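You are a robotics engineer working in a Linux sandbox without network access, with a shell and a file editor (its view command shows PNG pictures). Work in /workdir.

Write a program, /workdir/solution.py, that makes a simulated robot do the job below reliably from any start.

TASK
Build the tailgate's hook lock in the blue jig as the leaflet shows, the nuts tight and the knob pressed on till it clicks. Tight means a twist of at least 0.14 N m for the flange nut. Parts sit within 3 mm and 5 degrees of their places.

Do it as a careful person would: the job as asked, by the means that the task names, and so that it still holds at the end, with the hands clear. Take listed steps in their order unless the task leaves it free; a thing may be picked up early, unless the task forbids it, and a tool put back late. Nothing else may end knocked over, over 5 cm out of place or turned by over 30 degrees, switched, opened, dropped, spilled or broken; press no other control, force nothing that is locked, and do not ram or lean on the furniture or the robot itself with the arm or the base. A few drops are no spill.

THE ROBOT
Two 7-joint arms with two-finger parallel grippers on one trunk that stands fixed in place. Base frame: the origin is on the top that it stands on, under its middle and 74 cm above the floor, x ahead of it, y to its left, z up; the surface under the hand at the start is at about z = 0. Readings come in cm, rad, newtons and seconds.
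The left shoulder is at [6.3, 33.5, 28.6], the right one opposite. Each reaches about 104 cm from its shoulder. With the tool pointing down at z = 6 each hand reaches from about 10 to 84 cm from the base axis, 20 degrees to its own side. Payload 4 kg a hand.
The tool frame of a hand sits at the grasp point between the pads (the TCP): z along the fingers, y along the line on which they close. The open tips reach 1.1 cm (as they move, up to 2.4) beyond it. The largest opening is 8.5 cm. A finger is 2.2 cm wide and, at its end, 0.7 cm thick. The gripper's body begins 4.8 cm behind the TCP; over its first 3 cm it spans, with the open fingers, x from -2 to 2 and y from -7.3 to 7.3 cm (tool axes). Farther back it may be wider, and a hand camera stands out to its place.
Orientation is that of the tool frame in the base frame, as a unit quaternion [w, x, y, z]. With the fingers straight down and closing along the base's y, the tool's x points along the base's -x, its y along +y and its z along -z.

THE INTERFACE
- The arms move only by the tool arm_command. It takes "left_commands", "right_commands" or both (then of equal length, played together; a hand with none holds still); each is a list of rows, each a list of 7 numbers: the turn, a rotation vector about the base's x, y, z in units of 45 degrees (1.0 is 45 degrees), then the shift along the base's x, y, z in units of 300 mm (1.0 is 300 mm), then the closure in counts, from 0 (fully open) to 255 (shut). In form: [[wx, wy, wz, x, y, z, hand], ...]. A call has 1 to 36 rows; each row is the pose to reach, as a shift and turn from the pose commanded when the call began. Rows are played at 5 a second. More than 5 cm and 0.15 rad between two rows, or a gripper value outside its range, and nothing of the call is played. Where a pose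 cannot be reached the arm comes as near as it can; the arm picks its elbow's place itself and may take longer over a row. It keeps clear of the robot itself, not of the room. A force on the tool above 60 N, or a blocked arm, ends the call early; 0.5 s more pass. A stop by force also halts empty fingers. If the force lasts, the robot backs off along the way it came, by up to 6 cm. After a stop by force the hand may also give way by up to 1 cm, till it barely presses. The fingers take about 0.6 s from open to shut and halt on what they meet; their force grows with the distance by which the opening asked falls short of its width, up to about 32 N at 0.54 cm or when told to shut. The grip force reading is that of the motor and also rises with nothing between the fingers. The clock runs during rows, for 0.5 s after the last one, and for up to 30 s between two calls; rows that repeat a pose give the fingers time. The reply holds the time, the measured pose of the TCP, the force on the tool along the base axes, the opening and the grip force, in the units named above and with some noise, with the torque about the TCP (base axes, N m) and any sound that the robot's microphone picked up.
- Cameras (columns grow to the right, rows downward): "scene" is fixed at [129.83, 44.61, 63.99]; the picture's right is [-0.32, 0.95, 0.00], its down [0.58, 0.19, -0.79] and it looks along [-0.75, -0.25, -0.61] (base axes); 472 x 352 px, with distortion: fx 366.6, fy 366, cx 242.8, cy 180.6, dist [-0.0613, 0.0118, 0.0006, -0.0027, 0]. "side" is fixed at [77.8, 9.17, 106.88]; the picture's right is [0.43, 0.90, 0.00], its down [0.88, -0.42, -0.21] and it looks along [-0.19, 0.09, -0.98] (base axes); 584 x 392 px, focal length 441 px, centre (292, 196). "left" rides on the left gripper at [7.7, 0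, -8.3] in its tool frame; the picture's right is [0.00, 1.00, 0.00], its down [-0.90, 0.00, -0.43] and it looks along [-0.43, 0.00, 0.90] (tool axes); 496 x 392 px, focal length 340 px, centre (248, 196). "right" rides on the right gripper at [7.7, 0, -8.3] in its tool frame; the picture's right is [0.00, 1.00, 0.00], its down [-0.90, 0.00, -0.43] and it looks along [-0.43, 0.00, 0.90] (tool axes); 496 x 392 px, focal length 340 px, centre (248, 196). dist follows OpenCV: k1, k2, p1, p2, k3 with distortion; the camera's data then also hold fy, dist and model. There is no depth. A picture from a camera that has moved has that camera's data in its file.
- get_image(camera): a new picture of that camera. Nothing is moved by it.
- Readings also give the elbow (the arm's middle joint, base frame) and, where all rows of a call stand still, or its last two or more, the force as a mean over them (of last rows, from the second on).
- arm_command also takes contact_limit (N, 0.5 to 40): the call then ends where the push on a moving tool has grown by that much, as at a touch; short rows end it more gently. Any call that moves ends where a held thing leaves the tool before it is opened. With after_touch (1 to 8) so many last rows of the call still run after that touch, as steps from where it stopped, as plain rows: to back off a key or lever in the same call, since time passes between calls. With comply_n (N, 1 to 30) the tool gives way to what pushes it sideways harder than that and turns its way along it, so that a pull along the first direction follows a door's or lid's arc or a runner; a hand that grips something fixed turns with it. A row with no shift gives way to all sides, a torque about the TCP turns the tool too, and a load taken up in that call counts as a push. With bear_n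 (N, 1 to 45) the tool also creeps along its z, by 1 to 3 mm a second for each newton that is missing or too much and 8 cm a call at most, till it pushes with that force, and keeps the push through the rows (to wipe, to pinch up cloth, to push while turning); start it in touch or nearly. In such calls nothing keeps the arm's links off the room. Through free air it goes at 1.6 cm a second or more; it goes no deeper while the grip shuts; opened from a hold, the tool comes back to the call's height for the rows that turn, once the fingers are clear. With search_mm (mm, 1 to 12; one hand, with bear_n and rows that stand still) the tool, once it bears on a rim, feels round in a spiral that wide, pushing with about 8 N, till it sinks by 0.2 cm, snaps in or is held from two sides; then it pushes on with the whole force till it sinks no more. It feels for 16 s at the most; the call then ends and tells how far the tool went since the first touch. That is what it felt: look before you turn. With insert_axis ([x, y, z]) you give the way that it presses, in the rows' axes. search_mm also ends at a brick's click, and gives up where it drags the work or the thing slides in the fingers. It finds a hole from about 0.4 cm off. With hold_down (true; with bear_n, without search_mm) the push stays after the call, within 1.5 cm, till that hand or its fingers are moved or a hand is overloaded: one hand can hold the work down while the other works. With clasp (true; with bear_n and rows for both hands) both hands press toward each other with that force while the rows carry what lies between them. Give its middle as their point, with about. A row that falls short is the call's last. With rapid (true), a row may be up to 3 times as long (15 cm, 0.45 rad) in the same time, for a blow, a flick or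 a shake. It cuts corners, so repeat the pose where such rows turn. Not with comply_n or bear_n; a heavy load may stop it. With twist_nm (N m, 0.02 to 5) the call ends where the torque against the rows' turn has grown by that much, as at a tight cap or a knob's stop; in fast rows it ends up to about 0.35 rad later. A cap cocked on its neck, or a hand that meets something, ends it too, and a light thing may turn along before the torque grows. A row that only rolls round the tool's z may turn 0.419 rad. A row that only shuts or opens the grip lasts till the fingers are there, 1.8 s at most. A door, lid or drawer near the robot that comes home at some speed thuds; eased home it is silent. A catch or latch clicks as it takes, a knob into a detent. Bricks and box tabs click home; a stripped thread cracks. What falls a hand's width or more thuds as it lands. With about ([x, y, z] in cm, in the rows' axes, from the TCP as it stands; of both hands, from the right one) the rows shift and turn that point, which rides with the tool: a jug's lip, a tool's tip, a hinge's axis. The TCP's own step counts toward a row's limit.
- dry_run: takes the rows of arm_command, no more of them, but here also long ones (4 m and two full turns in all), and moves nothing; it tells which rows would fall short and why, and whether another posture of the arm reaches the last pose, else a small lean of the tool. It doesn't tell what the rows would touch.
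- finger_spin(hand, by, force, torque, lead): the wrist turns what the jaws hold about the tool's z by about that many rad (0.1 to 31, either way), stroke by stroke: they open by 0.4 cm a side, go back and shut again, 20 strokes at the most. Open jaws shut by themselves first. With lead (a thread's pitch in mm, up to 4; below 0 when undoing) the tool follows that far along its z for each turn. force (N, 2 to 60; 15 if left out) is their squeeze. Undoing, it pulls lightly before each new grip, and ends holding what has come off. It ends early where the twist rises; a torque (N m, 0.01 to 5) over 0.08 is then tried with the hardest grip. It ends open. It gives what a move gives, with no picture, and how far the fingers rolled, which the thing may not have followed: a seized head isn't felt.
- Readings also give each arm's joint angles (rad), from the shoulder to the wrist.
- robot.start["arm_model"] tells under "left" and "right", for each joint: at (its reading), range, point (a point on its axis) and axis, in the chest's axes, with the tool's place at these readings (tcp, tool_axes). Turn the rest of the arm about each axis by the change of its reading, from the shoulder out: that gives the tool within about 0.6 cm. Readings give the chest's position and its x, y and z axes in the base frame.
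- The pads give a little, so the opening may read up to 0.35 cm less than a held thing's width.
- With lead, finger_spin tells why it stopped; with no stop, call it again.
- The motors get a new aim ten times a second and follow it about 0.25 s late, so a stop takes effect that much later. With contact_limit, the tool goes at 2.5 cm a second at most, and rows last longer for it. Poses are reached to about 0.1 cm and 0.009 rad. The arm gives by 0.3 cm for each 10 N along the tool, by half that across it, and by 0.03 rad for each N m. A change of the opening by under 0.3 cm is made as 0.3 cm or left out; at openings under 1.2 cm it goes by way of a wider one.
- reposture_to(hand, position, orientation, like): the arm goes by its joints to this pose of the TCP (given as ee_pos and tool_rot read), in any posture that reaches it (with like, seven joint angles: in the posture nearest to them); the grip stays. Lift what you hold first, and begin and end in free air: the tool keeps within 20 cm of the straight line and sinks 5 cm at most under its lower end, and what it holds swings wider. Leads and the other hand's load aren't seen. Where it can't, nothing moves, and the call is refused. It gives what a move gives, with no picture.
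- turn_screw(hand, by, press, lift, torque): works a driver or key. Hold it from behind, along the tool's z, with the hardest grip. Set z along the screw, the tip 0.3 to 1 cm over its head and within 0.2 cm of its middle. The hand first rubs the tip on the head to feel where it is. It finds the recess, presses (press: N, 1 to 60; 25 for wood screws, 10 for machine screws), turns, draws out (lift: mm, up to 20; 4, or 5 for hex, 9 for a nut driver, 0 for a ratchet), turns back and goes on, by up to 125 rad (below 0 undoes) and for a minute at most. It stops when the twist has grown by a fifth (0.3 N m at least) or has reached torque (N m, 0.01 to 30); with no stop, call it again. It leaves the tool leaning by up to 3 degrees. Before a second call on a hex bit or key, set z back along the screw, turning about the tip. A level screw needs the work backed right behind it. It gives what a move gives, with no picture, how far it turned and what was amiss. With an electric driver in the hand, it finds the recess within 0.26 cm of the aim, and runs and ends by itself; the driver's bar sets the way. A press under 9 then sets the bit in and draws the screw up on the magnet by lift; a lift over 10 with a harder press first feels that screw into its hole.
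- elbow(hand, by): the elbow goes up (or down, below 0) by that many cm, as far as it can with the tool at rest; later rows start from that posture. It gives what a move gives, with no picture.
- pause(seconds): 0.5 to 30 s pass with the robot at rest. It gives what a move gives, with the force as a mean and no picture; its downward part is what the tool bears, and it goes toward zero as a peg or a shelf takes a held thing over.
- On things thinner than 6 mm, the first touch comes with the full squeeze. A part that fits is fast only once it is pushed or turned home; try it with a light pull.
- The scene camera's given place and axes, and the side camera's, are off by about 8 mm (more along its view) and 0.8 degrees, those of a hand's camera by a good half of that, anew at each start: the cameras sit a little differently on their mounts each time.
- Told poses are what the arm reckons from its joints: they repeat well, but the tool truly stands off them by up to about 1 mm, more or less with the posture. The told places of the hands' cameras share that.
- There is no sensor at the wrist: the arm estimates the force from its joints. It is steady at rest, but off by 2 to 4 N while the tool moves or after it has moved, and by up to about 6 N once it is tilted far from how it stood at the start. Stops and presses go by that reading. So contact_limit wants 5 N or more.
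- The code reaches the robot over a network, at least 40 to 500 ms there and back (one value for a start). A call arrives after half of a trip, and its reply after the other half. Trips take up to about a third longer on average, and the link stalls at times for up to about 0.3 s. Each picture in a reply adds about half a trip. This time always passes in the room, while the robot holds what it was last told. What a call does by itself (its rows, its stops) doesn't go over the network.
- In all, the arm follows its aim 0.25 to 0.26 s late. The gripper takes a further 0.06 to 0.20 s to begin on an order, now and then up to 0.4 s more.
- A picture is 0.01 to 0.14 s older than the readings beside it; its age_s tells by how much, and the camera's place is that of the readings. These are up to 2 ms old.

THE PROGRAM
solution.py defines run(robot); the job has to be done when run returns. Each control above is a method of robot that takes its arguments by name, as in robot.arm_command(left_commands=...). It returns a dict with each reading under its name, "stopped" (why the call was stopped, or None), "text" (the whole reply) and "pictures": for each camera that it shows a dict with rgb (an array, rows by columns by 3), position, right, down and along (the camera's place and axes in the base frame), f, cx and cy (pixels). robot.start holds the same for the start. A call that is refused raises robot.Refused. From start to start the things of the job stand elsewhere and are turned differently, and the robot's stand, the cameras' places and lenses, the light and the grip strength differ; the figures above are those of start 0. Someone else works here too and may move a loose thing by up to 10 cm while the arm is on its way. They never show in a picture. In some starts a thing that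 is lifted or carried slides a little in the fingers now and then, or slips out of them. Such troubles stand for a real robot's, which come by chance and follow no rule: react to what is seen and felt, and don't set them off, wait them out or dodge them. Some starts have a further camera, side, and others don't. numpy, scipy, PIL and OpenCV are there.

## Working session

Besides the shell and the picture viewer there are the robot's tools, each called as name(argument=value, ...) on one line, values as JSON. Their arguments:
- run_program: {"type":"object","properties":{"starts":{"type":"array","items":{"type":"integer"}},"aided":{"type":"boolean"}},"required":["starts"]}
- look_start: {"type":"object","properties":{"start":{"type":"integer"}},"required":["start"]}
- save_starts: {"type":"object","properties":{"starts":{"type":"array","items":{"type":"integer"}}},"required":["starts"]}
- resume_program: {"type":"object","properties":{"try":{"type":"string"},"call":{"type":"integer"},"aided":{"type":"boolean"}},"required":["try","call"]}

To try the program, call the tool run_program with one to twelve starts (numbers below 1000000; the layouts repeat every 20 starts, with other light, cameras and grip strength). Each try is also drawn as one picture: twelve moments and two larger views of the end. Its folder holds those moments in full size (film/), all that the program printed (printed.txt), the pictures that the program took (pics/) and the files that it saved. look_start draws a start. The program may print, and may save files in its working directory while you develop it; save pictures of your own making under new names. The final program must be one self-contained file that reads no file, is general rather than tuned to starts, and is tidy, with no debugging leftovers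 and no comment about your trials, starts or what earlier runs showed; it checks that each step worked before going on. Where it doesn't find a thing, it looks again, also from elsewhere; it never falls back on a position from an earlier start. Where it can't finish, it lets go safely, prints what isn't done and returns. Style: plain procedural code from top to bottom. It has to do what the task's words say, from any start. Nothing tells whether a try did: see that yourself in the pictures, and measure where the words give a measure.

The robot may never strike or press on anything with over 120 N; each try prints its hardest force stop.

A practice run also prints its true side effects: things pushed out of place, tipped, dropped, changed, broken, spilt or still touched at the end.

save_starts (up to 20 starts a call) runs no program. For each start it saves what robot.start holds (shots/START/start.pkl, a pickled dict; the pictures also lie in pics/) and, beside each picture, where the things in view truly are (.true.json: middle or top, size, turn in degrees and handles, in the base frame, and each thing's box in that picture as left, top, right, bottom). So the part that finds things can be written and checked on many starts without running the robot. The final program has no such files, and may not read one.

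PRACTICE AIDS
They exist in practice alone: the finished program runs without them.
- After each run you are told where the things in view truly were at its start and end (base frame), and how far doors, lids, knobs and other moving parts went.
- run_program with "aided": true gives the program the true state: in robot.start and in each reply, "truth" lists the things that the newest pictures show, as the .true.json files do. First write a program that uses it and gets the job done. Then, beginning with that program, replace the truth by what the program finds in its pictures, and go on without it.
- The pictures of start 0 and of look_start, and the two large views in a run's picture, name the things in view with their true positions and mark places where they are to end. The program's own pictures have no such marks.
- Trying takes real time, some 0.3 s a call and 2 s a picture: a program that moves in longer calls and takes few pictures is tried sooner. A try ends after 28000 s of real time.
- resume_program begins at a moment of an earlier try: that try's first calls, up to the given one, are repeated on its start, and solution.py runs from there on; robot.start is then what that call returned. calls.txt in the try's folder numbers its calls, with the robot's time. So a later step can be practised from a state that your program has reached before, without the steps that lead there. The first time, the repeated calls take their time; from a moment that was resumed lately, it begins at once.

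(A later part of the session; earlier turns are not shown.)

run_program(starts=[41,42,43,45,46,49,50,51,53,55,56,57])

```text
start 41: the program ran to its end; ended at 1660 s after 582 calls; force stops 0; side effects: none; picture: runs/027_start41/film.png
truly, at the start (base frame, cm): back plate middle [19.9, -9.0, 2.8], turned 29.0 degrees; lock hook middle [32.2, -31.9, 0.5], turned 155.0 degrees; lock lever middle [18.0, -25.6, 1.4], turned -81.0 degrees; link bar middle [63.6, -38.4, 0.4], turned -8.0 degrees; pivot bush middle [62.3, -3.7, 1.7], turned 140.0 degrees; thrust washer middle [49.0, -31.5, 1.4], turned 0.0 degrees; spacer collar middle [60.4, -29.1, 0.9], turned -56.0 degrees; link pin middle [72.5, -33.0, 3.9], turned 0.0 degrees; pivot bush middle [61.4, -33.5, 1.7], turned 107.0 degrees; thrust washer middle [54.5, -31.1, 1.4], turned -2.0 degrees; spacer collar middle [100.1, -24.7, 0.9], turned -17.0 degrees; link pin middle [78.0, -33.0, 3.9], turned 0.0 degrees; rubber buffer middle [32.7, -19.9, 1.7], turned -72.0 degrees; cover plate middle [77.5, -11.9, 1.2], turned -166.0 degrees; safety pin middle [92.5, -26.3, 0.8], turned 89.0 degrees; flange nut middle [65.7, -27.1, 0.7], turned 72.0 degrees
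truly, at the end (base frame, cm): back plate middle [50.8, -15.9, 3.8], turned 0.0 degrees; lock hook middle [42.1, -16.5, 2.2], turned 0.0 degrees; lock lever middle [57.8, -17.1, 3.1], turned -1.0 degrees; link bar middle [50.1, -19.0, 3.1], turned 0.0 degrees; pivot bush middle [54.2, -15.7, 3.0], turned -14.0 degrees; thrust washer middle [54.2, -15.8, 1.5], turned 165.0 degrees; spacer collar middle [45.9, -15.7, 3.6], turned -86.0 degrees; link pin middle [53.5, -18.9, 3.1], turned 163.0 degrees; pivot bush middle [45.9, -15.7, 2.9], turned -44.0 degrees; thrust washer middle [45.8, -15.7, 1.5], turned 179.0 degrees; spacer collar middle [54.2, -15.7, 3.6], turned 69.0 degrees; link pin middle [46.7, -18.9, 3.1], turned -107.0 degrees; rubber buffer middle [50.1, -13.1, 3.0], turned 44.0 degrees; cover plate middle [51.4, -16.2, 5.8], turned 0.0 degrees; safety pin middle [57.4, -15.8, 4.0], turned 100.0 degrees; flange nut middle [45.8, -15.7, 5.6], turned 133.0 degrees
The lock is built.
19 1659.8 89

start 42: the program ran to its end; ended at 1569 s after 575 calls; force stops 0; side effects: none; picture: runs/027_start42/film.png
truly, at the start (base frame, cm): back plate middle [85.1, 2.5, 2.8], turned -151.0 degrees; lock hook middle [82.9, 18.8, 0.5], turned 174.0 degrees; lock lever middle [92.1, 32.6, 1.4], turned -56.0 degrees; link bar middle [60.6, 30.5, 0.4], turned 91.0 degrees; pivot bush middle [11.9, 3.8, 1.7], turned -165.0 degrees; thrust washer middle [50.8, 31.0, 1.4], turned 179.0 degrees; spacer collar middle [4.9, 7.0, 0.9], turned -35.0 degrees; link pin middle [27.5, 33.0, 3.9], turned 180.0 degrees; pivot bush middle [33.9, 11.7, 1.7], turned 45.0 degrees; thrust washer middle [44.8, 31.1, 1.4], turned -180.0 degrees; spacer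 collar middle [24.0, 0.0, 0.9], turned -143.0 degrees; link pin middle [22.0, 33.0, 3.9], turned -180.0 degrees; rubber buffer middle [6.9, 23.5, 1.7], turned 135.0 degrees; cover plate middle [22.2, 8.2, 1.2], turned 178.0 degrees; safety pin middle [27.1, 18.5, 0.8], turned -120.0 degrees; flange nut middle [34.5, 1.4, 0.7], turned 105.0 degrees
truly, at the end (base frame, cm): back plate middle [49.1, 15.8, 3.8], turned 180.0 degrees; lock hook middle [57.9, 16.5, 2.2], turned -180.0 degrees; lock lever middle [42.3, 17.0, 3.1], turned 179.0 degrees; link bar middle [50.0, 18.9, 3.1], turned -179.0 degrees; pivot bush middle [45.8, 15.6, 3.0], turned 17.0 degrees; thrust washer middle [54.1, 15.7, 1.5], turned -76.0 degrees; spacer collar middle [45.8, 15.7, 3.6], turned 19.0 degrees; pivot bush middle [54.2, 15.7, 3.0], turned -170.0 degrees; thrust washer middle [45.8, 15.7, 1.5], turned 44.0 degrees; spacer collar middle [54.2, 15.7, 3.6], turned -73.0 degrees; rubber buffer middle [49.9, 13.1, 3.0], turned 120.0 degrees; cover plate middle [48.7, 16.1, 5.8], turned 180.0 degrees; safety pin middle [42.7, 15.7, 4.0], turned -50.0 degrees; flange nut middle [45.7, 15.7, 5.6], turned 73.0 degrees; flange nut middle [49.9, 13.1, 5.6], turned 12.0 degrees; flange nut middle [54.1, 15.6, 5.6], turned -106.0 degrees
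The lock is built.
19 1569.3 96

start 43: the program ran to its end; ended at 1708 s after 711 calls; force stops 0; side effects: none; picture: runs/027_start43/film.png
truly, at the start (base frame, cm): back plate middle [15.6, -19.7, 2.8], turned -177.0 degrees; lock hook middle [38.2, -31.3, 0.5], turned -178.0 degrees; lock lever middle [24.8, -33.7, 1.4], turned 7.0 degrees; link bar middle [46.4, -0.3, 0.4], turned -118.0 degrees; pivot bush middle [44.1, -8.1, 1.7], turned 83.0 degrees; thrust washer middle [49.5, -32.0, 1.4], turned 0.0 degrees; spacer collar middle [100.2, -28.0, 0.9], turned -137.0 degrees; link pin middle [72.5, -33.0, 3.9], turned 0.0 degrees; pivot bush middle [64.8, -3.1, 1.7], turned 152.0 degrees; thrust washer middle [55.1, -31.2, 1.4], turned 5.0 degrees; spacer collar middle [65.9, -36.3, 0.9], turned -46.0 degrees; link pin middle [78.0, -33.0, 3.9], turned 0.0 degrees; rubber buffer middle [47.9, -7.8, 1.7], turned -52.0 degrees; cover plate middle [80.6, -9.5, 1.2], turned 95.0 degrees; safety pin middle [87.4, -28.5, 0.8], turned 67.0 degrees; flange nut middle [71.2, -19.0, 0.7], turned -146.0 degrees
truly, at the end (base frame, cm): back plate middle [50.8, -15.8, 3.8], turned 0.0 degrees; lock hook middle [42.0, -16.4, 2.2], turned 1.0 degrees; lock lever middle [57.7, -17.0, 3.1], turned -1.0 degrees; link bar middle [49.9, -18.9, 3.1], turned 179.0 degrees; pivot bush middle [54.1, -15.7, 3.0], turned -107.0 degrees; thrust washer middle [54.1, -15.7, 1.5], turned -118.0 degrees; spacer collar middle [54.2, -15.6, 3.6], turned -50.0 degrees; link pin middle [46.6, -18.8, 3.1], turned 146.0 degrees; pivot bush middle [45.8, -15.6, 3.0], turned -71.0 degrees; thrust washer middle [45.7, -15.7, 1.5], turned 94.0 degrees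; spacer collar middle [45.7, -15.6, 3.6], turned -82.0 degrees; link pin middle [53.3, -18.9, 3.1], turned -86.0 degrees; rubber buffer middle [50.0, -13.1, 3.0], turned -17.0 degrees; cover plate middle [51.3, -16.1, 5.8], turned 0.0 degrees; safety pin middle [57.3, -15.7, 4.0], turned 100.0 degrees; flange nut middle [45.8, -15.7, 5.6], turned -99.0 degrees
The lock is built.
19 1708.1 135

start 45: the program ran to its end; ended at 1605 s after 603 calls; force stops 0; side effects: none; picture: runs/027_start45/film.png
truly, at the start (base frame, cm): back plate middle [81.6, 1.7, 2.8], turned -159.0 degrees; lock hook middle [77.2, 22.8, 0.5], turned -112.0 degrees; lock lever middle [90.3, 29.5, 1.4], turned 68.0 degrees; link bar middle [59.1, 34.5, 0.4], turned -123.0 degrees; pivot bush middle [22.0, 9.5, 1.7], turned -169.0 degrees; thrust washer middle [51.0, 31.5, 1.4], turned 180.0 degrees; spacer collar middle [40.6, 27.3, 0.9], turned 178.0 degrees; pivot bush middle [33.2, 27.5, 1.7], turned 134.0 degrees; thrust washer middle [45.2, 31.4, 1.4], turned 172.0 degrees; spacer collar middle [36.6, 31.9, 0.9], turned -14.0 degrees; link pin middle [22.0, 33.0, 3.9], turned -180.0 degrees; rubber buffer middle [46.4, 37.3, 1.7], turned -114.0 degrees; cover plate middle [16.1, -4.4, 1.2], turned -160.0 degrees; safety pin middle [15.0, 12.9, 0.8], turned 139.0 degrees; flange nut middle [19.2, 27.3, 0.7], turned -141.0 degrees; flange nut middle [19.5, 20.8, 0.7], turned -38.0 degrees
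truly, at the end (base frame, cm): back plate middle [49.2, 15.9, 3.8], turned 180.0 degrees; lock hook middle [58.0, 16.5, 2.2], turned -180.0 degrees; lock lever middle [42.2, 17.1, 3.1], turned -180.0 degrees; link bar middle [49.9, 18.9, 3.1], turned 1.0 degrees; pivot bush middle [54.2, 15.7, 2.9], turned -159.0 degrees; thrust washer middle [54.2, 15.7, 1.5], turned -45.0 degrees; spacer collar middle [54.2, 15.7, 3.6], turned -132.0 degrees; pivot bush middle [45.8, 15.7, 3.0], turned -142.0 degrees; thrust washer middle [45.8, 15.7, 1.5], turned 0.0 degrees; spacer collar middle [45.7, 15.8, 3.6], turned 123.0 degrees; link pin middle [46.6, 18.9, 3.1], turned 32.0 degrees; rubber buffer middle [50.0, 13.1, 3.0], turned 37.0 degrees; cover plate middle [48.7, 16.2, 5.8], turned 180.0 degrees; safety pin middle [42.7, 15.7, 4.0], turned 146.0 degrees; flange nut middle [50.0, 13.1, 5.6], turned 72.0 degrees; flange nut middle [45.8, 15.7, 5.6], turned 11.0 degrees
The lock is built.
19 1605.2 77

start 46: the program ran to its end; ended at 1490 s after 522 calls; force stops 0; side effects: none; picture: runs/027_start46/film.png
truly, at the start (base frame, cm): back plate middle [91.1, -1.7, 2.8], turned 71.0 degrees; lock hook middle [81.0, 28.3, 0.5], turned 168.0 degrees; lock lever middle [75.5, 13.5, 1.4], turned -21.0 degrees; link bar middle [60.7, 28.5, 0.4], turned 63.0 degrees; pivot bush middle [36.0, 23.5, 1.7], turned 37.0 degrees; thrust washer middle [51.1, 31.0, 1.4], turned 174.0 degrees; spacer collar middle [18.2, 25.3, 0.9], turned 16.0 degrees; link pin middle [27.5, 33.0, 3.9], turned 180.0 degrees; pivot bush middle [28.1, 17.3, 1.7], turned -103.0 degrees; thrust washer middle [45.4, 31.3, 1.4], turned -180.0 degrees; spacer collar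 middle [6.8, 20.5, 0.9], turned -25.0 degrees; link pin middle [22.0, 33.0, 3.9], turned -180.0 degrees; rubber buffer middle [69.7, 35.3, 1.7], turned -134.0 degrees; cover plate middle [20.2, -5.7, 1.2], turned 72.0 degrees; safety pin middle [33.7, 13.3, 1.3], turned -79.0 degrees; flange nut middle [50.8, 26.3, 0.7], turned -29.0 degrees
truly, at the end (base frame, cm): back plate middle [49.3, 15.9, 3.8], turned -180.0 degrees; lock hook middle [58.0, 16.4, 2.2], turned 179.0 degrees; lock lever middle [42.4, 17.1, 3.1], turned 180.0 degrees; link bar middle [50.1, 19.0, 3.1], turned -1.0 degrees; pivot bush middle [54.2, 15.8, 2.9], turned -156.0 degrees; thrust washer middle [54.2, 15.8, 1.5], turned -40.0 degrees; spacer collar middle [54.2, 15.8, 3.6], turned -34.0 degrees; pivot bush middle [45.9, 15.8, 3.0], turned 147.0 degrees; thrust washer middle [45.8, 15.8, 1.5], turned -150.0 degrees; spacer collar middle [45.8, 15.8, 3.6], turned 141.0 degrees; rubber buffer middle [50.1, 13.1, 3.0], turned 30.0 degrees; cover plate middle [48.8, 16.2, 5.8], turned 180.0 degrees; safety pin middle [42.9, 15.8, 4.0], turned -20.0 degrees; flange nut middle [54.3, 15.7, 5.6], turned -168.0 degrees; flange nut middle [50.1, 13.1, 5.6], turned 13.0 degrees; flange nut middle [45.9, 15.7, 5.6], turned -106.0 degrees
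The lock is built.
19 1490.2 70

start 49: the program ran to its end; ended at 1632 s after 657 calls; force stops 0; side effects: none; picture: runs/027_start49/film.png
truly, at the start (base frame, cm): back plate middle [88.7, 13.8, 2.8], turned -130.0 degrees; lock hook middle [74.9, 31.6, 0.5], turned 81.0 degrees; lock lever middle [94.3, 31.4, 1.4], turned -176.0 degrees; link bar middle [63.0, 34.6, 0.4], turned 148.0 degrees; pivot bush middle [32.4, 30.3, 1.7], turned 156.0 degrees; thrust washer middle [51.0, 31.5, 1.4], turned 180.0 degrees; spacer collar middle [39.9, 3.8, 0.9], turned 137.0 degrees; link pin middle [27.5, 33.0, 3.9], turned 180.0 degrees; pivot bush middle [51.7, 26.1, 1.7], turned -60.0 degrees; thrust washer middle [45.0, 31.5, 1.4], turned 180.0 degrees; spacer collar middle [12.3, 23.0, 0.9], turned -51.0 degrees; link pin middle [22.0, 33.0, 3.9], turned -180.0 degrees; rubber buffer middle [20.0, 22.7, 1.7], turned 100.0 degrees; cover plate middle [17.4, -2.3, 1.2], turned -65.0 degrees; safety pin middle [27.3, 25.1, 0.8], turned -83.0 degrees; flange nut middle [0.3, 23.1, 0.7], turned 58.0 degrees
truly, at the end (base frame, cm): back plate middle [49.1, 15.9, 3.8], turned 179.0 degrees; lock hook middle [58.0, 16.4, 2.2], turned 179.0 degrees; lock lever middle [42.3, 17.0, 3.1], turned 180.0 degrees; link bar middle [50.0, 18.9, 3.1], turned -180.0 degrees; pivot bush middle [45.8, 15.7, 3.0], turned 10.0 degrees; thrust washer middle [54.1, 15.7, 1.5], turned 90.0 degrees; spacer collar middle [54.1, 15.7, 3.6], turned 62.0 degrees; link pin middle [53.4, 18.9, 3.1], turned 123.0 degrees; pivot bush middle [54.2, 15.7, 2.9], turned 132.0 degrees; thrust washer middle [45.7, 15.7, 1.5], turned 42.0 degrees; spacer collar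 middle [45.8, 15.8, 3.6], turned 71.0 degrees; link pin middle [46.6, 18.9, 3.1], turned 24.0 degrees; rubber buffer middle [49.9, 13.1, 3.0], turned 48.0 degrees; cover plate middle [48.7, 16.2, 5.8], turned 180.0 degrees; safety pin middle [42.7, 15.8, 4.0], turned 136.0 degrees; flange nut middle [49.9, 13.1, 5.6], turned 71.0 degrees
The lock is built.
19 1632.0 90

start 50: the program ran to its end; ended at 1477 s after 594 calls; force stops 0; side effects: none; picture: runs/027_start50/film.png
truly, at the start (base frame, cm): back plate middle [85.3, 7.1, 2.8], turned -105.0 degrees; lock hook middle [76.7, 24.7, 0.5], turned 179.0 degrees; lock lever middle [90.1, 25.6, 1.4], turned 90.0 degrees; link bar middle [60.3, 28.3, 0.4], turned 67.0 degrees; pivot bush middle [30.3, 25.0, 1.7], turned -142.0 degrees; thrust washer middle [51.0, 31.5, 1.4], turned 180.0 degrees; spacer collar middle [24.9, 27.0, 0.9], turned 81.0 degrees; link pin middle [27.5, 33.0, 3.9], turned 180.0 degrees; pivot bush middle [35.3, 36.1, 1.7], turned -142.0 degrees; thrust washer middle [45.0, 31.5, 1.4], turned 180.0 degrees; spacer collar middle [-0.3, 23.5, 0.9], turned 47.0 degrees; link pin middle [22.0, 33.0, 3.9], turned -180.0 degrees; rubber buffer middle [39.6, 5.1, 1.7], turned -38.0 degrees; cover plate middle [19.9, 8.1, 1.2], turned -180.0 degrees; safety pin middle [32.8, 19.5, 1.3], turned -100.0 degrees; flange nut middle [25.2, 20.6, 0.7], turned -2.0 degrees
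truly, at the end (base frame, cm): back plate middle [49.2, 15.9, 3.8], turned 180.0 degrees; lock hook middle [58.0, 16.3, 2.2], turned 179.0 degrees; lock lever middle [42.4, 17.1, 3.1], turned 179.0 degrees; link bar middle [50.1, 18.9, 3.1], turned -1.0 degrees; thrust washer middle [54.2, 15.6, 1.5], turned 132.0 degrees; spacer collar middle [54.2, 15.6, 3.6], turned -148.0 degrees; thrust washer middle [45.8, 15.7, 1.5], turned 27.0 degrees; spacer collar middle [45.9, 15.7, 3.6], turned -164.0 degrees; rubber buffer middle [50.0, 13.1, 3.0], turned -32.0 degrees; cover plate middle [48.8, 16.2, 5.8], turned 179.0 degrees; safety pin middle [42.7, 15.8, 4.0], turned 108.0 degrees; flange nut middle [50.0, 13.1, 5.6], turned 11.0 degrees; flange nut middle [54.2, 15.7, 5.6], turned -168.0 degrees; flange nut middle [45.8, 15.7, 5.6], turned 133.0 degrees; lever knob middle [37.9, 15.8, 4.6], turned -59.0 degrees; leaflet middle [52.0, -15.2, 13.3], turned 171.0 degrees
The lock is built.
19 1476.5 95

start 51: the program ran to its end; ended at 1492 s after 551 calls; force stops 0; side effects: none; picture: runs/027_start51/film.png
truly, at the start (base frame, cm): back plate middle [87.8, 4.8, 2.8], turned 29.0 degrees; lock hook middle [73.0, 30.1, 0.5], turned 8.0 degrees; lock lever middle [86.3, 28.4, 1.4], turned 76.0 degrees; link bar middle [62.5, 29.8, 0.4], turned -112.0 degrees; pivot bush middle [44.7, 34.2, 1.7], turned -7.0 degrees; thrust washer middle [56.0, 31.5, 1.4], turned 180.0 degrees; spacer collar middle [38.6, 35.2, 0.9], turned 122.0 degrees; link pin middle [32.5, 33.0, 3.9], turned 180.0 degrees; pivot bush middle [56.7, 6.1, 1.7], turned -60.0 degrees; thrust washer middle [49.7, 31.6, 1.4], turned 179.0 degrees; spacer collar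 middle [15.8, 25.4, 0.9], turned 101.0 degrees; link pin middle [27.0, 33.0, 3.9], turned -180.0 degrees; rubber buffer middle [11.3, 19.4, 1.7], turned 45.0 degrees; cover plate middle [26.3, 10.4, 1.2], turned 10.0 degrees; safety pin middle [5.1, 20.4, 0.8], turned -14.0 degrees; flange nut middle [46.0, 3.3, 0.7], turned -163.0 degrees
truly, at the end (base frame, cm): back plate middle [54.2, 15.9, 3.8], turned 180.0 degrees; lock hook middle [62.9, 16.4, 2.2], turned 180.0 degrees; lock lever middle [47.2, 17.1, 3.1], turned 180.0 degrees; link bar middle [54.9, 19.0, 3.1], turned 1.0 degrees; pivot bush middle [59.2, 15.7, 2.9], turned -70.0 degrees; thrust washer middle [59.1, 15.7, 1.5], turned 44.0 degrees; spacer collar middle [59.2, 15.7, 3.6], turned -31.0 degrees; link pin middle [58.3, 19.0, 3.1], turned -150.0 degrees; pivot bush middle [50.7, 15.7, 3.0], turned 57.0 degrees; thrust washer middle [50.7, 15.8, 1.5], turned 30.0 degrees; spacer collar middle [50.7, 15.8, 3.6], turned -116.0 degrees; link pin middle [51.5, 18.9, 3.1], turned 44.0 degrees; rubber buffer middle [55.0, 13.1, 2.9], turned 30.0 degrees; cover plate middle [53.7, 16.2, 5.8], turned 180.0 degrees; safety pin middle [47.6, 15.7, 4.0], turned 162.0 degrees; flange nut middle [59.2, 15.7, 5.6], turned -168.0 degrees
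The lock is built.
19 1491.9 82

start 53: the program ran to its end; ended at 1476 s after 604 calls; force stops 0; side effects: none; picture: runs/027_start53/film.png
truly, at the start (base frame, cm): back plate middle [17.5, -3.6, 2.8], turned 46.0 degrees; lock hook middle [13.7, -21.5, 0.5], turned 93.0 degrees; lock lever middle [28.4, -30.3, 1.4], turned -19.0 degrees; link bar middle [38.7, -5.7, 0.4], turned -138.0 degrees; pivot bush middle [42.3, -33.1, 1.7], turned 169.0 degrees; thrust washer middle [49.0, -32.0, 1.4], turned 9.0 degrees; spacer collar middle [89.9, -26.7, 0.9], turned 55.0 degrees; link pin middle [72.5, -33.0, 3.9], turned 0.0 degrees; pivot bush middle [76.2, -2.4, 1.7], turned -25.0 degrees; thrust washer middle [55.3, -31.7, 1.4], turned 2.0 degrees; spacer collar middle [74.4, -6.6, 0.9], turned 73.0 degrees; link pin middle [78.0, -33.0, 3.9], turned 0.0 degrees; rubber buffer middle [53.0, -2.8, 1.7], turned 139.0 degrees; cover plate middle [75.0, -15.0, 1.2], turned 4.0 degrees; safety pin middle [61.0, -33.4, 0.8], turned 37.0 degrees; flange nut middle [75.9, -38.1, 0.7], turned -20.0 degrees
truly, at the end (base frame, cm): back plate middle [50.8, -15.8, 3.8], turned 0.0 degrees; lock hook middle [42.0, -16.4, 2.2], turned 0.0 degrees; lock lever middle [57.7, -17.0, 3.1], turned 1.0 degrees; link bar middle [50.0, -19.0, 3.1], turned 179.0 degrees; pivot bush middle [45.7, -15.6, 2.9], turned 32.0 degrees; thrust washer middle [54.2, -15.7, 1.5], turned 10.0 degrees; spacer collar middle [54.1, -15.7, 3.6], turned 129.0 degrees; link pin middle [46.6, -18.9, 3.1], turned 164.0 degrees; pivot bush middle [54.2, -15.7, 3.0], turned -6.0 degrees; thrust washer middle [45.8, -15.7, 1.5], turned 154.0 degrees; spacer collar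 middle [45.7, -15.6, 3.6], turned -54.0 degrees; link pin middle [53.4, -19.0, 3.1], turned -75.0 degrees; rubber buffer middle [50.0, -13.0, 3.0], turned 142.0 degrees; cover plate middle [51.3, -16.1, 5.8], turned 0.0 degrees; safety pin middle [57.3, -15.7, 4.0], turned 104.0 degrees; flange nut middle [54.2, -15.7, 5.6], turned 134.0 degrees
The lock is built.
19 1475.8 98

start 55: the program ran to its end; ended at 1461 s after 580 calls; force stops 0; side effects: none; picture: runs/027_start55/film.png
truly, at the start (base frame, cm): back plate middle [78.0, 7.3, 2.8], turned -9.0 degrees; lock hook middle [73.8, 22.9, 0.5], turned -122.0 degrees; lock lever middle [90.8, 24.2, 1.4], turned -116.0 degrees; link bar middle [55.6, 36.1, 0.4], turned -11.0 degrees; pivot bush middle [28.4, 20.7, 1.7], turned 42.0 degrees; thrust washer middle [51.0, 31.5, 1.4], turned 180.0 degrees; spacer collar middle [8.7, 0.8, 0.9], turned -164.0 degrees; link pin middle [27.5, 33.0, 3.9], turned 180.0 degrees; pivot bush middle [11.7, 25.3, 1.7], turned 43.0 degrees; thrust washer middle [45.0, 31.5, 1.4], turned 180.0 degrees; spacer collar middle [23.5, -4.5, 0.9], turned -169.0 degrees; rubber buffer middle [57.1, 27.6, 1.7], turned -8.0 degrees; cover plate middle [22.8, 7.6, 1.2], turned -178.0 degrees; safety pin middle [30.6, 27.6, 0.8], turned -102.0 degrees; flange nut middle [39.8, 25.8, 0.7], turned -52.0 degrees; flange nut middle [19.1, 18.8, 0.7], turned 171.0 degrees
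truly, at the end (base frame, cm): back plate middle [49.2, 15.8, 3.8], turned 180.0 degrees; lock hook middle [58.0, 16.4, 2.2], turned 180.0 degrees; lock lever middle [42.3, 17.0, 3.1], turned 180.0 degrees; link bar middle [50.0, 18.9, 3.1], turned 0.0 degrees; pivot bush middle [54.2, 15.7, 3.0], turned 49.0 degrees; thrust washer middle [54.2, 15.7, 1.5], turned 104.0 degrees; spacer collar middle [45.7, 15.7, 3.6], turned -124.0 degrees; link pin middle [53.4, 18.9, 3.1], turned 120.0 degrees; pivot bush middle [45.8, 15.7, 3.0], turned 55.0 degrees; thrust washer middle [45.8, 15.7, 1.5], turned -62.0 degrees; spacer collar middle [54.2, 15.7, 3.6], turned 147.0 degrees; rubber buffer middle [50.0, 13.1, 3.0], turned 159.0 degrees; cover plate middle [48.7, 16.2, 5.8], turned 179.0 degrees; safety pin middle [42.7, 15.7, 4.0], turned -157.0 degrees; flange nut middle [45.8, 15.7, 5.6], turned 133.0 degrees; flange nut middle [50.0, 13.1, 5.6], turned 133.0 degrees
The lock is built.
19 1460.5 93

start 56: the program ran to its end; ended at 1863 s after 759 calls; force stops 0; side effects: none; picture: runs/027_start56/film.png
truly, at the start (base frame, cm): back plate middle [23.9, -7.4, 2.8], turned 9.0 degrees; lock hook middle [27.0, -27.7, 0.5], turned -74.0 degrees; lock lever middle [5.9, -20.9, 1.4], turned 169.0 degrees; link bar middle [59.2, -33.6, 0.4], turned 111.0 degrees; pivot bush middle [43.7, -33.4, 1.7], turned 125.0 degrees; thrust washer middle [49.0, -31.5, 1.4], turned 0.0 degrees; spacer collar middle [76.2, -20.4, 0.9], turned 59.0 degrees; link pin middle [72.5, -33.0, 3.9], turned 0.0 degrees; pivot bush middle [65.2, -23.7, 1.7], turned 41.0 degrees; thrust washer middle [55.0, -31.5, 1.4], turned 0.0 degrees; spacer collar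 middle [72.2, -28.4, 0.9], turned 169.0 degrees; link pin middle [78.0, -33.0, 3.9], turned 0.0 degrees; rubber buffer middle [85.5, -23.1, 1.7], turned -76.0 degrees; cover plate middle [80.5, -1.1, 1.2], turned 173.0 degrees; safety pin middle [88.0, -17.7, 0.8], turned 134.0 degrees; flange nut middle [66.1, -34.9, 0.7], turned 28.0 degrees
truly, at the end (base frame, cm): back plate middle [50.8, -15.9, 3.8], turned 0.0 degrees; lock hook middle [41.9, -16.5, 2.2], turned 0.0 degrees; lock lever middle [57.7, -17.1, 3.1], turned -1.0 degrees; link bar middle [50.0, -19.0, 3.1], turned 0.0 degrees; pivot bush middle [45.7, -15.7, 3.0], turned -107.0 degrees; thrust washer middle [54.2, -15.7, 1.5], turned 62.0 degrees; spacer collar middle [54.2, -15.7, 3.6], turned 89.0 degrees; link pin middle [46.5, -19.0, 3.1], turned 180.0 degrees; pivot bush middle [54.2, -15.7, 3.0], turned 81.0 degrees; thrust washer middle [45.7, -15.8, 1.5], turned 164.0 degrees; spacer collar middle [45.7, -15.7, 3.6], turned -22.0 degrees; link pin middle [53.3, -18.9, 3.1], turned 101.0 degrees; rubber buffer middle [50.0, -13.2, 3.0], turned 162.0 degrees; cover plate middle [51.3, -16.2, 5.8], turned 0.0 degrees; safety pin middle [57.3, -15.8, 4.0], turned -140.0 degrees; flange nut middle [45.8, -15.7, 5.6], turned 15.0 degrees
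The lock is built.
19 1863.2 103

start 57: the program ran to its end; ended at 1423 s after 557 calls; force stops 0; side effects: none; picture: runs/027_start57/film.png
truly, at the start (base frame, cm): back plate middle [15.8, -8.7, 2.8], turned -177.0 degrees; lock hook middle [23.7, -23.7, 0.5], turned -7.0 degrees; lock lever middle [19.7, -34.7, 1.4], turned 158.0 degrees; link bar middle [36.5, -29.9, 0.4], turned -167.0 degrees; pivot bush middle [81.6, -14.1, 1.7], turned 53.0 degrees; thrust washer middle [49.0, -31.5, 1.4], turned 0.0 degrees; spacer collar middle [55.1, -5.4, 0.9], turned 154.0 degrees; link pin middle [72.5, -33.0, 3.9], turned 0.0 degrees; pivot bush middle [68.9, -19.8, 1.7], turned 62.0 degrees; thrust washer middle [55.0, -31.5, 1.4], turned 0.0 degrees; spacer collar middle [74.3, -19.5, 0.9], turned -1.0 degrees; link pin middle [78.0, -33.0, 3.9], turned 0.0 degrees; rubber buffer middle [69.4, -25.9, 1.7], turned -80.0 degrees; cover plate middle [80.0, 4.8, 1.2], turned 79.0 degrees; safety pin middle [75.3, -26.9, 0.8], turned -22.0 degrees; flange nut middle [92.3, -34.5, 0.7], turned -166.0 degrees
truly, at the end (base frame, cm): back plate middle [50.9, -15.9, 3.8], turned 0.0 degrees; lock hook middle [42.0, -16.5, 2.2], turned 0.0 degrees; lock lever middle [57.9, -17.1, 3.1], turned -1.0 degrees; link bar middle [50.1, -19.0, 3.1], turned -179.0 degrees; pivot bush middle [54.3, -15.7, 3.0], turned 165.0 degrees; thrust washer middle [54.2, -15.7, 1.5], turned -165.0 degrees; spacer collar middle [45.8, -15.8, 3.6], turned 169.0 degrees; link pin middle [46.6, -19.0, 3.1], turned -3.0 degrees; pivot bush middle [45.8, -15.8, 2.9], turned 75.0 degrees; thrust washer middle [45.9, -15.8, 1.5], turned 134.0 degrees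; spacer collar middle [54.3, -15.7, 3.6], turned 15.0 degrees; link pin middle [53.5, -18.9, 3.1], turned -81.0 degrees; rubber buffer middle [50.0, -13.1, 3.0], turned -156.0 degrees; cover plate middle [51.3, -16.2, 5.8], turned 0.0 degrees; safety pin middle [57.4, -15.8, 4.0], turned -177.0 degrees; flange nut middle [50.1, -13.2, 5.6], turned -107.0 degrees
The lock is built.
19 1422.8 78
```

```bash
cd /workdir && python sm.py 027 40 && cp -r src src_027
```

```text
027_start41 | The lock is built. / 19 1659.8 89 | plans 23 stuck 3 refused 1 slides 1 | 90[1buffer]seat[0.05, 0.046, -1.558]
027_start42 | The lock is built. / 19 1569.3 96 | plans 21 stuck 6 refused 0 slides 1 | 93[1buffer]seat[0.12, 0.14, -0.568] 132[3bush]grip=0.00 361[12collar]review=0.16 540[17safety]seat[0.072, 0.021, 0.255]
027_start43 | The lock is built. / 19 1708.1 135 | plans 26 stuck 6 refused 1 slides 0 | 86[1buffer]!left the tool 86[1buffer]SLIP[48, -8, 3] 132[2bush]!left the tool 132[2bush]SLIP[45, -10, 5] 146[2bush]closer(55,-29)->None 152[2bush]closer(35,-29)->0.18 210[3bush]closer(58,4)->0.95 354[8link]review=0.00 450[11collar]!left the tool 450[11collar]SLIP[59, -25, 8]
027_start45 | The lock is built. / 19 1605.2 77 | plans 24 stuck 7 refused 1 slides 2 | 87[1buffer]review=0.04 187[5washer]review=0.59 288[8link]!left the tool 288[8link]SLIP[59, 35, 4] 505[16nut]review-washer=0.39 589[18knob]seat[-0.034, -0.057, -0.324]
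027_start46 | The lock is built. / 19 1490.2 70 | plans 19 stuck 6 refused 0 slides 0 | 509[18knob]seat[-0.11, 0.033, -0.254]
027_start49 | The lock is built. / 19 1632.0 90 | plans 25 stuck 12 refused 0 slides 3 | 201[6lever]still=0.00 205[6lever]review=0.04 259[6lever]seat[-0.045, 0.075, 1.969] 270[6lever]seat[0.201, 0.0, 1.929] 281[6lever]seat[0.09, -0.09, 2.137]
027_start50 | The lock is built. / 19 1476.5 95 | plans 23 stuck 9 refused 0 slides 1 | 59[0back]!left the tool 59[0back]SLIP[81, 9, 5] 581[18knob]seat[-0.001, 0.003, -0.292]
027_start51 | The lock is built. / 19 1491.9 82 | plans 21 stuck 7 refused 0 slides 0 | 
027_start53 | The lock is built. / 19 1475.8 98 | plans 23 stuck 10 refused 1 slides 0 | missing ['nut'] 54[]closer(90,-27)->0.45 60[]closer(73,-33)->0.89 344[11collar]!left the tool 344[11collar]SLIP[74, -7, 4] 375[11collar]settle=0.46 494[16nut]still=0.00
027_start55 | The lock is built. / 19 1460.5 93 | plans 23 stuck 7 refused 1 slides 0 | 93[1buffer]seat[0.03, -0.012, 0.269]
027_start56 | The lock is built. / 19 1863.2 103 | plans 31 stuck 2 refused 1 slides 0 | 202[6lever]!left the tool 202[6lever]SLIP[9, -23, 1] 221[6lever]!left the tool 221[6lever]SLIP[9, -23, 1] 240[6lever]!left the tool 240[6lever]SLIP[9, -24, 1] 259[6lever]!left the tool 259[6lever]SLIP[8, -24, 1] 278[6lever]!left the tool 278[6lever]SLIP[8, -25, 2] 297[6lever]!left the tool 297[6lever]SLIP[8, -25, 1] 316[6lever]!left the tool 316[6lever]SLIP[7, -25, 1] 335[6lever]!left the tool 335[6lever]SLIP[7, -26, 1] 354[6lever]!left the tool 354[6lever]SLIP[7, -26, 1] 377[6lever]!left the tool 377[6lever]SLIP[29, -6, 3]
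027_start57 | The lock is built. / 19 1422.8 78 | plans 21 stuck 6 refused 2 slides 0 | 
```

```bash
cd /workdir && awk '/CHECKPOINT .* step 6/{p=1} /CHECKPOINT .* step 7/{p=0} p' runs/027_start56/log.txt | cut -c1-250 | head -52; awk '/CHECKPOINT .* step 6/{p=1} /CHECKPOINT .* step 7/{p=0} p' runs/027_start56/log.txt | grep -E "plan|down|SLIP" | cut -c1-150
```

```text
CHECKPOINT 190 step 6 lever
191 t=371.0 arm_co 2r d=[0. 0. 0.] w=[0. 0. 0.] g=148  -> [54.18, -15.7, 5.52] F [-0.3, -0.1, 0.8] T [0.06, -0.11, -0.27] op 3.48 0.1  | 
192 t=372.5 arm_co 3r d=[-0.011  0.002  6.024] w=[ 0.  0. -0.] g=148  -> [54.18, -15.71, 11.54] F [-1.0, 0.5, 0.5] T [0.11, -0.04, -0.26] op 3.48 0.0  | 
193 t=378.5 repost   -> [15.87, -16.98, 11.64] F [0.7, 0.1, -1.3] T [-0.01, 0.26, -0.12] op 3.48 0.1  | 
194 image right
195 t=380.7 arm_co 3r d=[-6.307  3.069  0.027] w=[-0.002  0.001 -0.004] g=148  -> [9.52, -13.93, 11.69] F [0.6, -1.3, -1.2] T [0.3, 0.03, -0.18] op 3.48 0.2  | 
196 image right
   # review lever 0.974 [  9.123 -22.949  -0.042] True
   # plan lever 12.194 False [ 10.303 -20.487   2.738] -32.0
197 t=383.2 arm_co 3r d=[ 0.753 -6.57  -5.557] w=[-0.     0.001  0.001] g=148  -> [10.32, -20.51, 6.15] F [0.3, -0.7, -1.0] T [0.0, 0.17, -0.06] op 3.48 0.0  | 
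198 image right
199 t=386.4 arm_co 9r d=[-0.005  0.007 -3.389] w=[-0.    -0.001  0.002] g=148 {'contact_limit': 9} -> [10.33, -20.43, 2.75] F [0.3, -1.3, -0.9] T [0.18, -0.02, -0.03] op 3.48 0.0  | 
200 t=387.9 arm_co 2r d=[0. 0. 0.] w=[0. 0. 0.] g=254  -> [10.34, -20.42, 2.76] F [0.6, -1.3, -0.3] T [0.18, -0.04, -0.03] op 2.84 38.7  | 
201 image right
   # grip lever 0.982 [-0.004  0.014 -0.038 -0.001 -0.001 -0.004] 2.84
202 t=390.0 arm_co 9r d=[0.02  0.035 4.013] w=[-0.     0.002 -0.001] g=254 {'contact_limit': 11.2} -> [10.37, -20.33, 3.8] F [-0.3, -0.3, -1.0] T [-0.01, -0.03, -0.18] op 0.0 31.6 stopped in row 4: the held thing left the tool | 
   # SLIPPED lever [  9.159 -22.842   0.97 ]
203 t=391.7 arm_co 4r d=[ 0.     0.    10.135] w=[0. 0. 0.] g=254  -> [10.34, -20.4, 13.97] F [-0.7, -0.7, -0.8] T [0.18, 0.1, -0.32] op 0.0 31.1  | 
204 t=393.6 arm_co 2r d=[0. 0. 0.] w=[0. 0. 0.] g=1  -> [10.34, -20.39, 13.93] F [-0.8, -0.6, -0.4] T [0.19, 0.08, -0.29] op 8.48 0.1  | 
205 t=395.2 arm_co 4r d=[1.241 5.478 4.852] w=[ 0.257 -0.185 -0.332] g=1  -> [11.63, -14.85, 18.83] F [0.8, 0.1, -0.3] T [0.1, -0.01, -0.34] op 8.48 0.0  | 
206 image right
207 t=398.1 arm_co 7r d=[ 2.552 -5.744 -0.011] w=[-0.001  0.001 -0.785] g=1  -> [14.14, -20.65, 18.8] F [-1.7, 0.3, 0.8] T [0.01, -0.14, -0.06] op 8.48 0.2  | 
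208 image right
209 t=403.5 repost   -> [9.27, -15.23, 19.72] F [-1.1, -0.1, 0.9] T [0.17, -0.37, -0.07] op 8.48 0.1  | 
210 image right
211 t=407.1 arm_co 2r d=[0. 0. 0.] w=[0. 0. 0.] g=148  -> [9.26, -15.22, 19.71] F [-0.9, 0.4, 0.6] T [0.06, -0.2, -0.07] op 3.6 0.1  | 
212 t=410.0 arm_co 10r d=[ 0.279  0.907 -8.087] w=[-0.585 -0.012 -0.97 ] g=148  -> [9.55, -14.34, 11.6] F [0.4, -0.2, -1.3] T [-0.04, 0.09, -0.18] op 3.6 0.1  | 
213 image right
214 t=412.0 arm_co 3r d=[ 6.223 -3.198  0.009] w=[ 0.001 -0.    -0.001] g=148  -> [15.77, -17.66, 11.59] F [0.1, 0.0, -1.3] T [-0.27, 0.14, 0.03] op 3.6 0.1  | 
215 image right
   # review lever 0.962 [  8.858 -23.333  -0.044] True
   # plan lever 12.228 False [ 10.108 -20.906   2.736] -32.0
216 t=414.4 arm_co 3r d=[-5.662 -3.341 -5.514] w=[ 0.    -0.002  0.   ] g=148  -> [10.09, -20.94, 6.13] F [0.1, 0.5, -1.0] T [-0.2, 0.02, -0.08] op 3.6 0.1  | 
217 image right
218 t=417.8 arm_co 9r d=[ 0.005  0.01  -3.376] w=[ 0.001 -0.001 -0.001] g=148 {'contact_limit': 9} -> [10.1, -20.88, 2.71] F [0.0, 0.2, -1.0] T [-0.11, -0.08, 0.06] op 3.6 0.0  | 
219 t=419.3 arm_co 2r d=[0. 0. 0.] w=[0. 0. 0.] g=254  -> [10.12, -20.87, 2.74] F [0.4, 0.3, -0.5] T [-0.11, -0.04, 0.06] op 2.88 38.7  | 
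220 image right
   # grip lever 0.973 [-0.005  0.012 -0.04   0.001 -0.003 -0.001] 2.88
221 t=421.4 arm_co 9r d=[0.01  0.02  4.008] w=[0.    0.002 0.001] g=254 {'contact_limit': 11.2} -> [10.14, -20.83, 3.84] F [0.3, 0.8, -1.4] T [-0.07, -0.01, -0.29] op 0.0 31.4 stopped in row 4: the held thing left the tool | 
   # SLIPPED lever [  8.893 -23.27    1.042]
222 t=423.1 arm_co 4r d=[ 0.     0.    10.095] w=[0. 0. 0.] g=254  -> [10.09, -20.91, 13.98] F [0.4, -0.1, -1.0] T [-0.05, 0.11, -0.33] op 0.0 31.3  | 
223 t=425.0 arm_co 2r d=[0. 0. 0.] w=[0. 0. 0.] g=1  -> [10.1, -20.89, 13.95] F [0.4, -0.3, -1.0] T [-0.02, 0.11, -0.33] op 8.44 0.0  | 
224 t=426.7 arm_co 3r d=[-0.468  6.895  4.843] w=[ 0.275 -0.154 -0.051] g=1  -> [9.64, -14.02, 18.86] F [0.8, -0.7, 0.0] T [0.23, 0.03, -0.15] op 8.44 0.1  | 
225 image right
226 t=429.5 arm_co 7r d=[ 3.962 -4.86  -0.02 ] w=[-0.001 -0.    -0.785] g=1  -> [13.63, -18.92, 18.77] F [-0.5, 0.5, 0.0] T [-0.09, 0.12, -0.32] op 8.44 0.0  | 
227 image right
228 t=432.2 arm_co 5r d=[ 4.005 -5.267 -2.322] w=[-0.002  0.23  -0.521] g=1  -> [17.62, -24.14, 16.45] F [-1.0, 0.2, 0.8] T [-0.07, 0.17, -0.33] op 8.44 0.0  | 
229 image right
230 t=435.6 arm_co 2r d=[0. 0. 0.] w=[0. 0. 0.] g=148  -> [17.61, -24.13, 16.46] F [-1.1, 0.1, 0.7] T [-0.05, 0.16, -0.34] op 3.56 0.0  | 
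231 t=438.3 repost   -> [15.53, -18.07, 11.62] F [0.4, -0.2, -0.6] T [-0.05, 0.02, -0.18] op 3.56 0.1  | 
232 image right
233 t=440.3 arm_co 3r d=[-6.135  3.284  0.026] w=[ 0.003  0.001 -0.002] g=148  -> [9.37, -14.83, 11.61] F [-0.2, -0.5, -1.5] T [0.18, -0.19, -0.26] op 3.56 0.1  | 
   # plan lever 12.194 False [ 10.303 -20.487   2.738] -32.0
   # SLIPPED lever [  9.159 -22.842   0.97 ]
   # plan lever 12.228 False [ 10.108 -20.906   2.736] -32.0
   # SLIPPED lever [  8.893 -23.27    1.042]
   # plan lever 12.194 False [  9.789 -21.372   2.734] -32.0
   # SLIPPED lever [  8.568 -23.673   0.996]
   # plan lever 12.234 False [  9.589 -21.742   2.696] -32.0
   # SLIPPED lever [  8.183 -24.214   1.44 ]
   # plan lever 12.32 False [  9.305 -22.172   2.715] -32.0
   # SLIPPED lever [  7.964 -24.602   1.537]
   # plan lever 12.439 False [  9.159 -22.747   2.727] -32.0
   # SLIPPED lever [  7.739 -25.101   1.042]
   # plan lever 12.539 False [  8.836 -23.123   2.669] -32.0
   # SLIPPED lever [  7.442 -25.323   1.142]
   # plan lever 12.753 False [  8.586 -23.53    2.713] -32.0
   # SLIPPED lever [  7.042 -25.709   1.031]
   # plan lever 12.993 False [  8.257 -23.923   2.709] -32.0
   # SLIPPED lever [  6.766 -26.124   1.046]
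   # plan lever 12.822 False [ -0.796 -23.066   3.815] -32.0
   # SLIPPED lever [28.987 -5.931  2.99 ]
   # plan lever 1.117 True [32.256 -5.424  2.579] 0.0
```

```bash
cd /workdir && grep -E "# grip (lever|hook) .* (2\.[3-9]|[3-6]\.|0\.|1\.[0-5])[0-9]*$" runs/0[12]*/log.txt | awk '{print $1, $4, $NF}' | sed 's/.log.txt://' | awk '{k=$1" "$2" "int($3+.3); c[k]++} END {for (k in c) print k, c[k]}' | sort; python lv.py 027_start56 198 201 375 378; awk '$1>=370 && $1<=379' runs/027_start56/log.txt | cut -c1-220
```

```text
runs/021_start1 lever 1 2
runs/021_start9 lever 0 1
runs/022_start1 lever 1 3
runs/022_start4 lever 1 3
runs/023_start21 lever 1 3
runs/023_start24 lever 1 3
runs/024_start22 lever 1 3
runs/024_start25 lever 1 3
runs/024_start31 lever 1 3
runs/024_start35 lever 1 3
runs/024_start36 lever 1 3
runs/025_start30 lever 1 2
runs/025_start44 lever 1 3
runs/026_start30 lever 1 3
runs/027_start42 lever 1 3
runs/027_start45 lever 1 3
runs/027_start49 lever 1 2
runs/027_start50 lever 1 3
runs/027_start51 lever 1 3
runs/027_start55 lever 1 3
runs/027_start56 lever 1 2
runs/027_start56 lever 3 9
370 t=655.9 arm_co 7r d=[-0.002  0.004 -2.409] w=[ 0.001  0.002 -0.001] g=200 {'contact_limit': 9} -> [-0.78, -23.09, 3.85] F [-0.5, 0.1, 0.1] T [-0.09, -0.3, 0.03] op 1.84 0.0  | 
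371 t=657.3 arm_co 2r d=[0. 0. 0.] w=[0. 0. 0.] g=254  -> [-0.77, -23.1, 3.85] F [0.4, -0.2, -0.2] T [-0.03, -0.25, -0.07] op 1.0 38.7  | 
372 image right
373 t=660.6 arm_co 9r d=[ 0.015 -0.019  4.017] w=[0.002 0.003 0.002] g=254 {'contact_limit': 11.2} -> [-0.78, -23.09, 7.81] F [0.0, -0.6, -2.7] T [0.14, 0.04, -0.57] op 1.0 38.2  | 
374 image right
375 t=665.4 arm_co 3r d=[-0.007  0.007  8.985] w=[ 0.001 -0.002 -0.002] g=254  -> [-0.76, -23.14, 16.89] F [0.5, -0.3, -3.9] T [-0.03, 0.11, -0.49] op 1.0 38.8  | 
376 t=669.2 repost   -> [36.24, -2.45, 16.8] F [-0.6, 1.4, -0.4] T [-0.2, -0.01, -0.22] op 1.0 38.8  | 
377 t=670.8 arm_co 4r d=[-0.031 -0.008 -9.977] w=[ 0.     0.009 -0.003] g=254  -> [36.24, -2.43, 6.83] F [-1.3, 2.3, 1.0] T [-0.24, -0.19, -0.02] op 0.0 27.2 stopped in row 4: the held thing left the tool | 
378 t=672.3 arm_co 3r d=[0.    0.    7.105] w=[0. 0. 0.] g=254  -> [36.25, -2.39, 13.96] F [-1.3, 2.9, 0.5] T [-0.36, -0.03, -0.32] op 0.0 27.8  | 
379 t=674.1 arm_co 2r d=[0. 0. 0.] w=[0. 0. 0.] g=1  -> [36.24, -2.4, 13.89] F [-0.9, 2.4, 0.3] T [-0.28, 0.03, -0.28] op 8.44 0.0  | Traceback (most recent call last):
  File "/workdir/lv.py", line 16, in <module>
    mont([show(run, n, 2 if len(ns) < 5 else 1) for n in ns], '/workdir/v/a.png', 2 if len(ns) < 5 else 4, 1, [str(n) for n in ns])
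          ~~~~^^^^^^^^^^^^^^^^^^^^^^^^^^^^^^^^^
  File "/workdir/lv.py", line 8, in show
    v = view_at(run, n); ms = [(t.kind, t.pose if t is not S.held else v.tool @ S.grip) for t in S.things if t.kind != 'leaflet']
  File "/workdir/lv.py", line 3, in view_at
    pic, png, op, st = pickle.load(open(f'/workdir/runs/{run}/views/{n}.pkl', 'rb')); vars(S).clear(); vars(S).update(st); S.shapes = SHAPES; S.biases = st.get('biases', st.get('slips'))
                                   ~~~~^^^^^^^^^^^^^^^^^^^^^^^^^^^^^^^^^^^^^^^^^^^^
FileNotFoundError: [Errno 2] No such file or directory: '/workdir/runs/027_start56/views/375.pkl'
```

```bash
cd /workdir && python lv.py 027_start56 198 201 372 374
```

```text
(no output)
```

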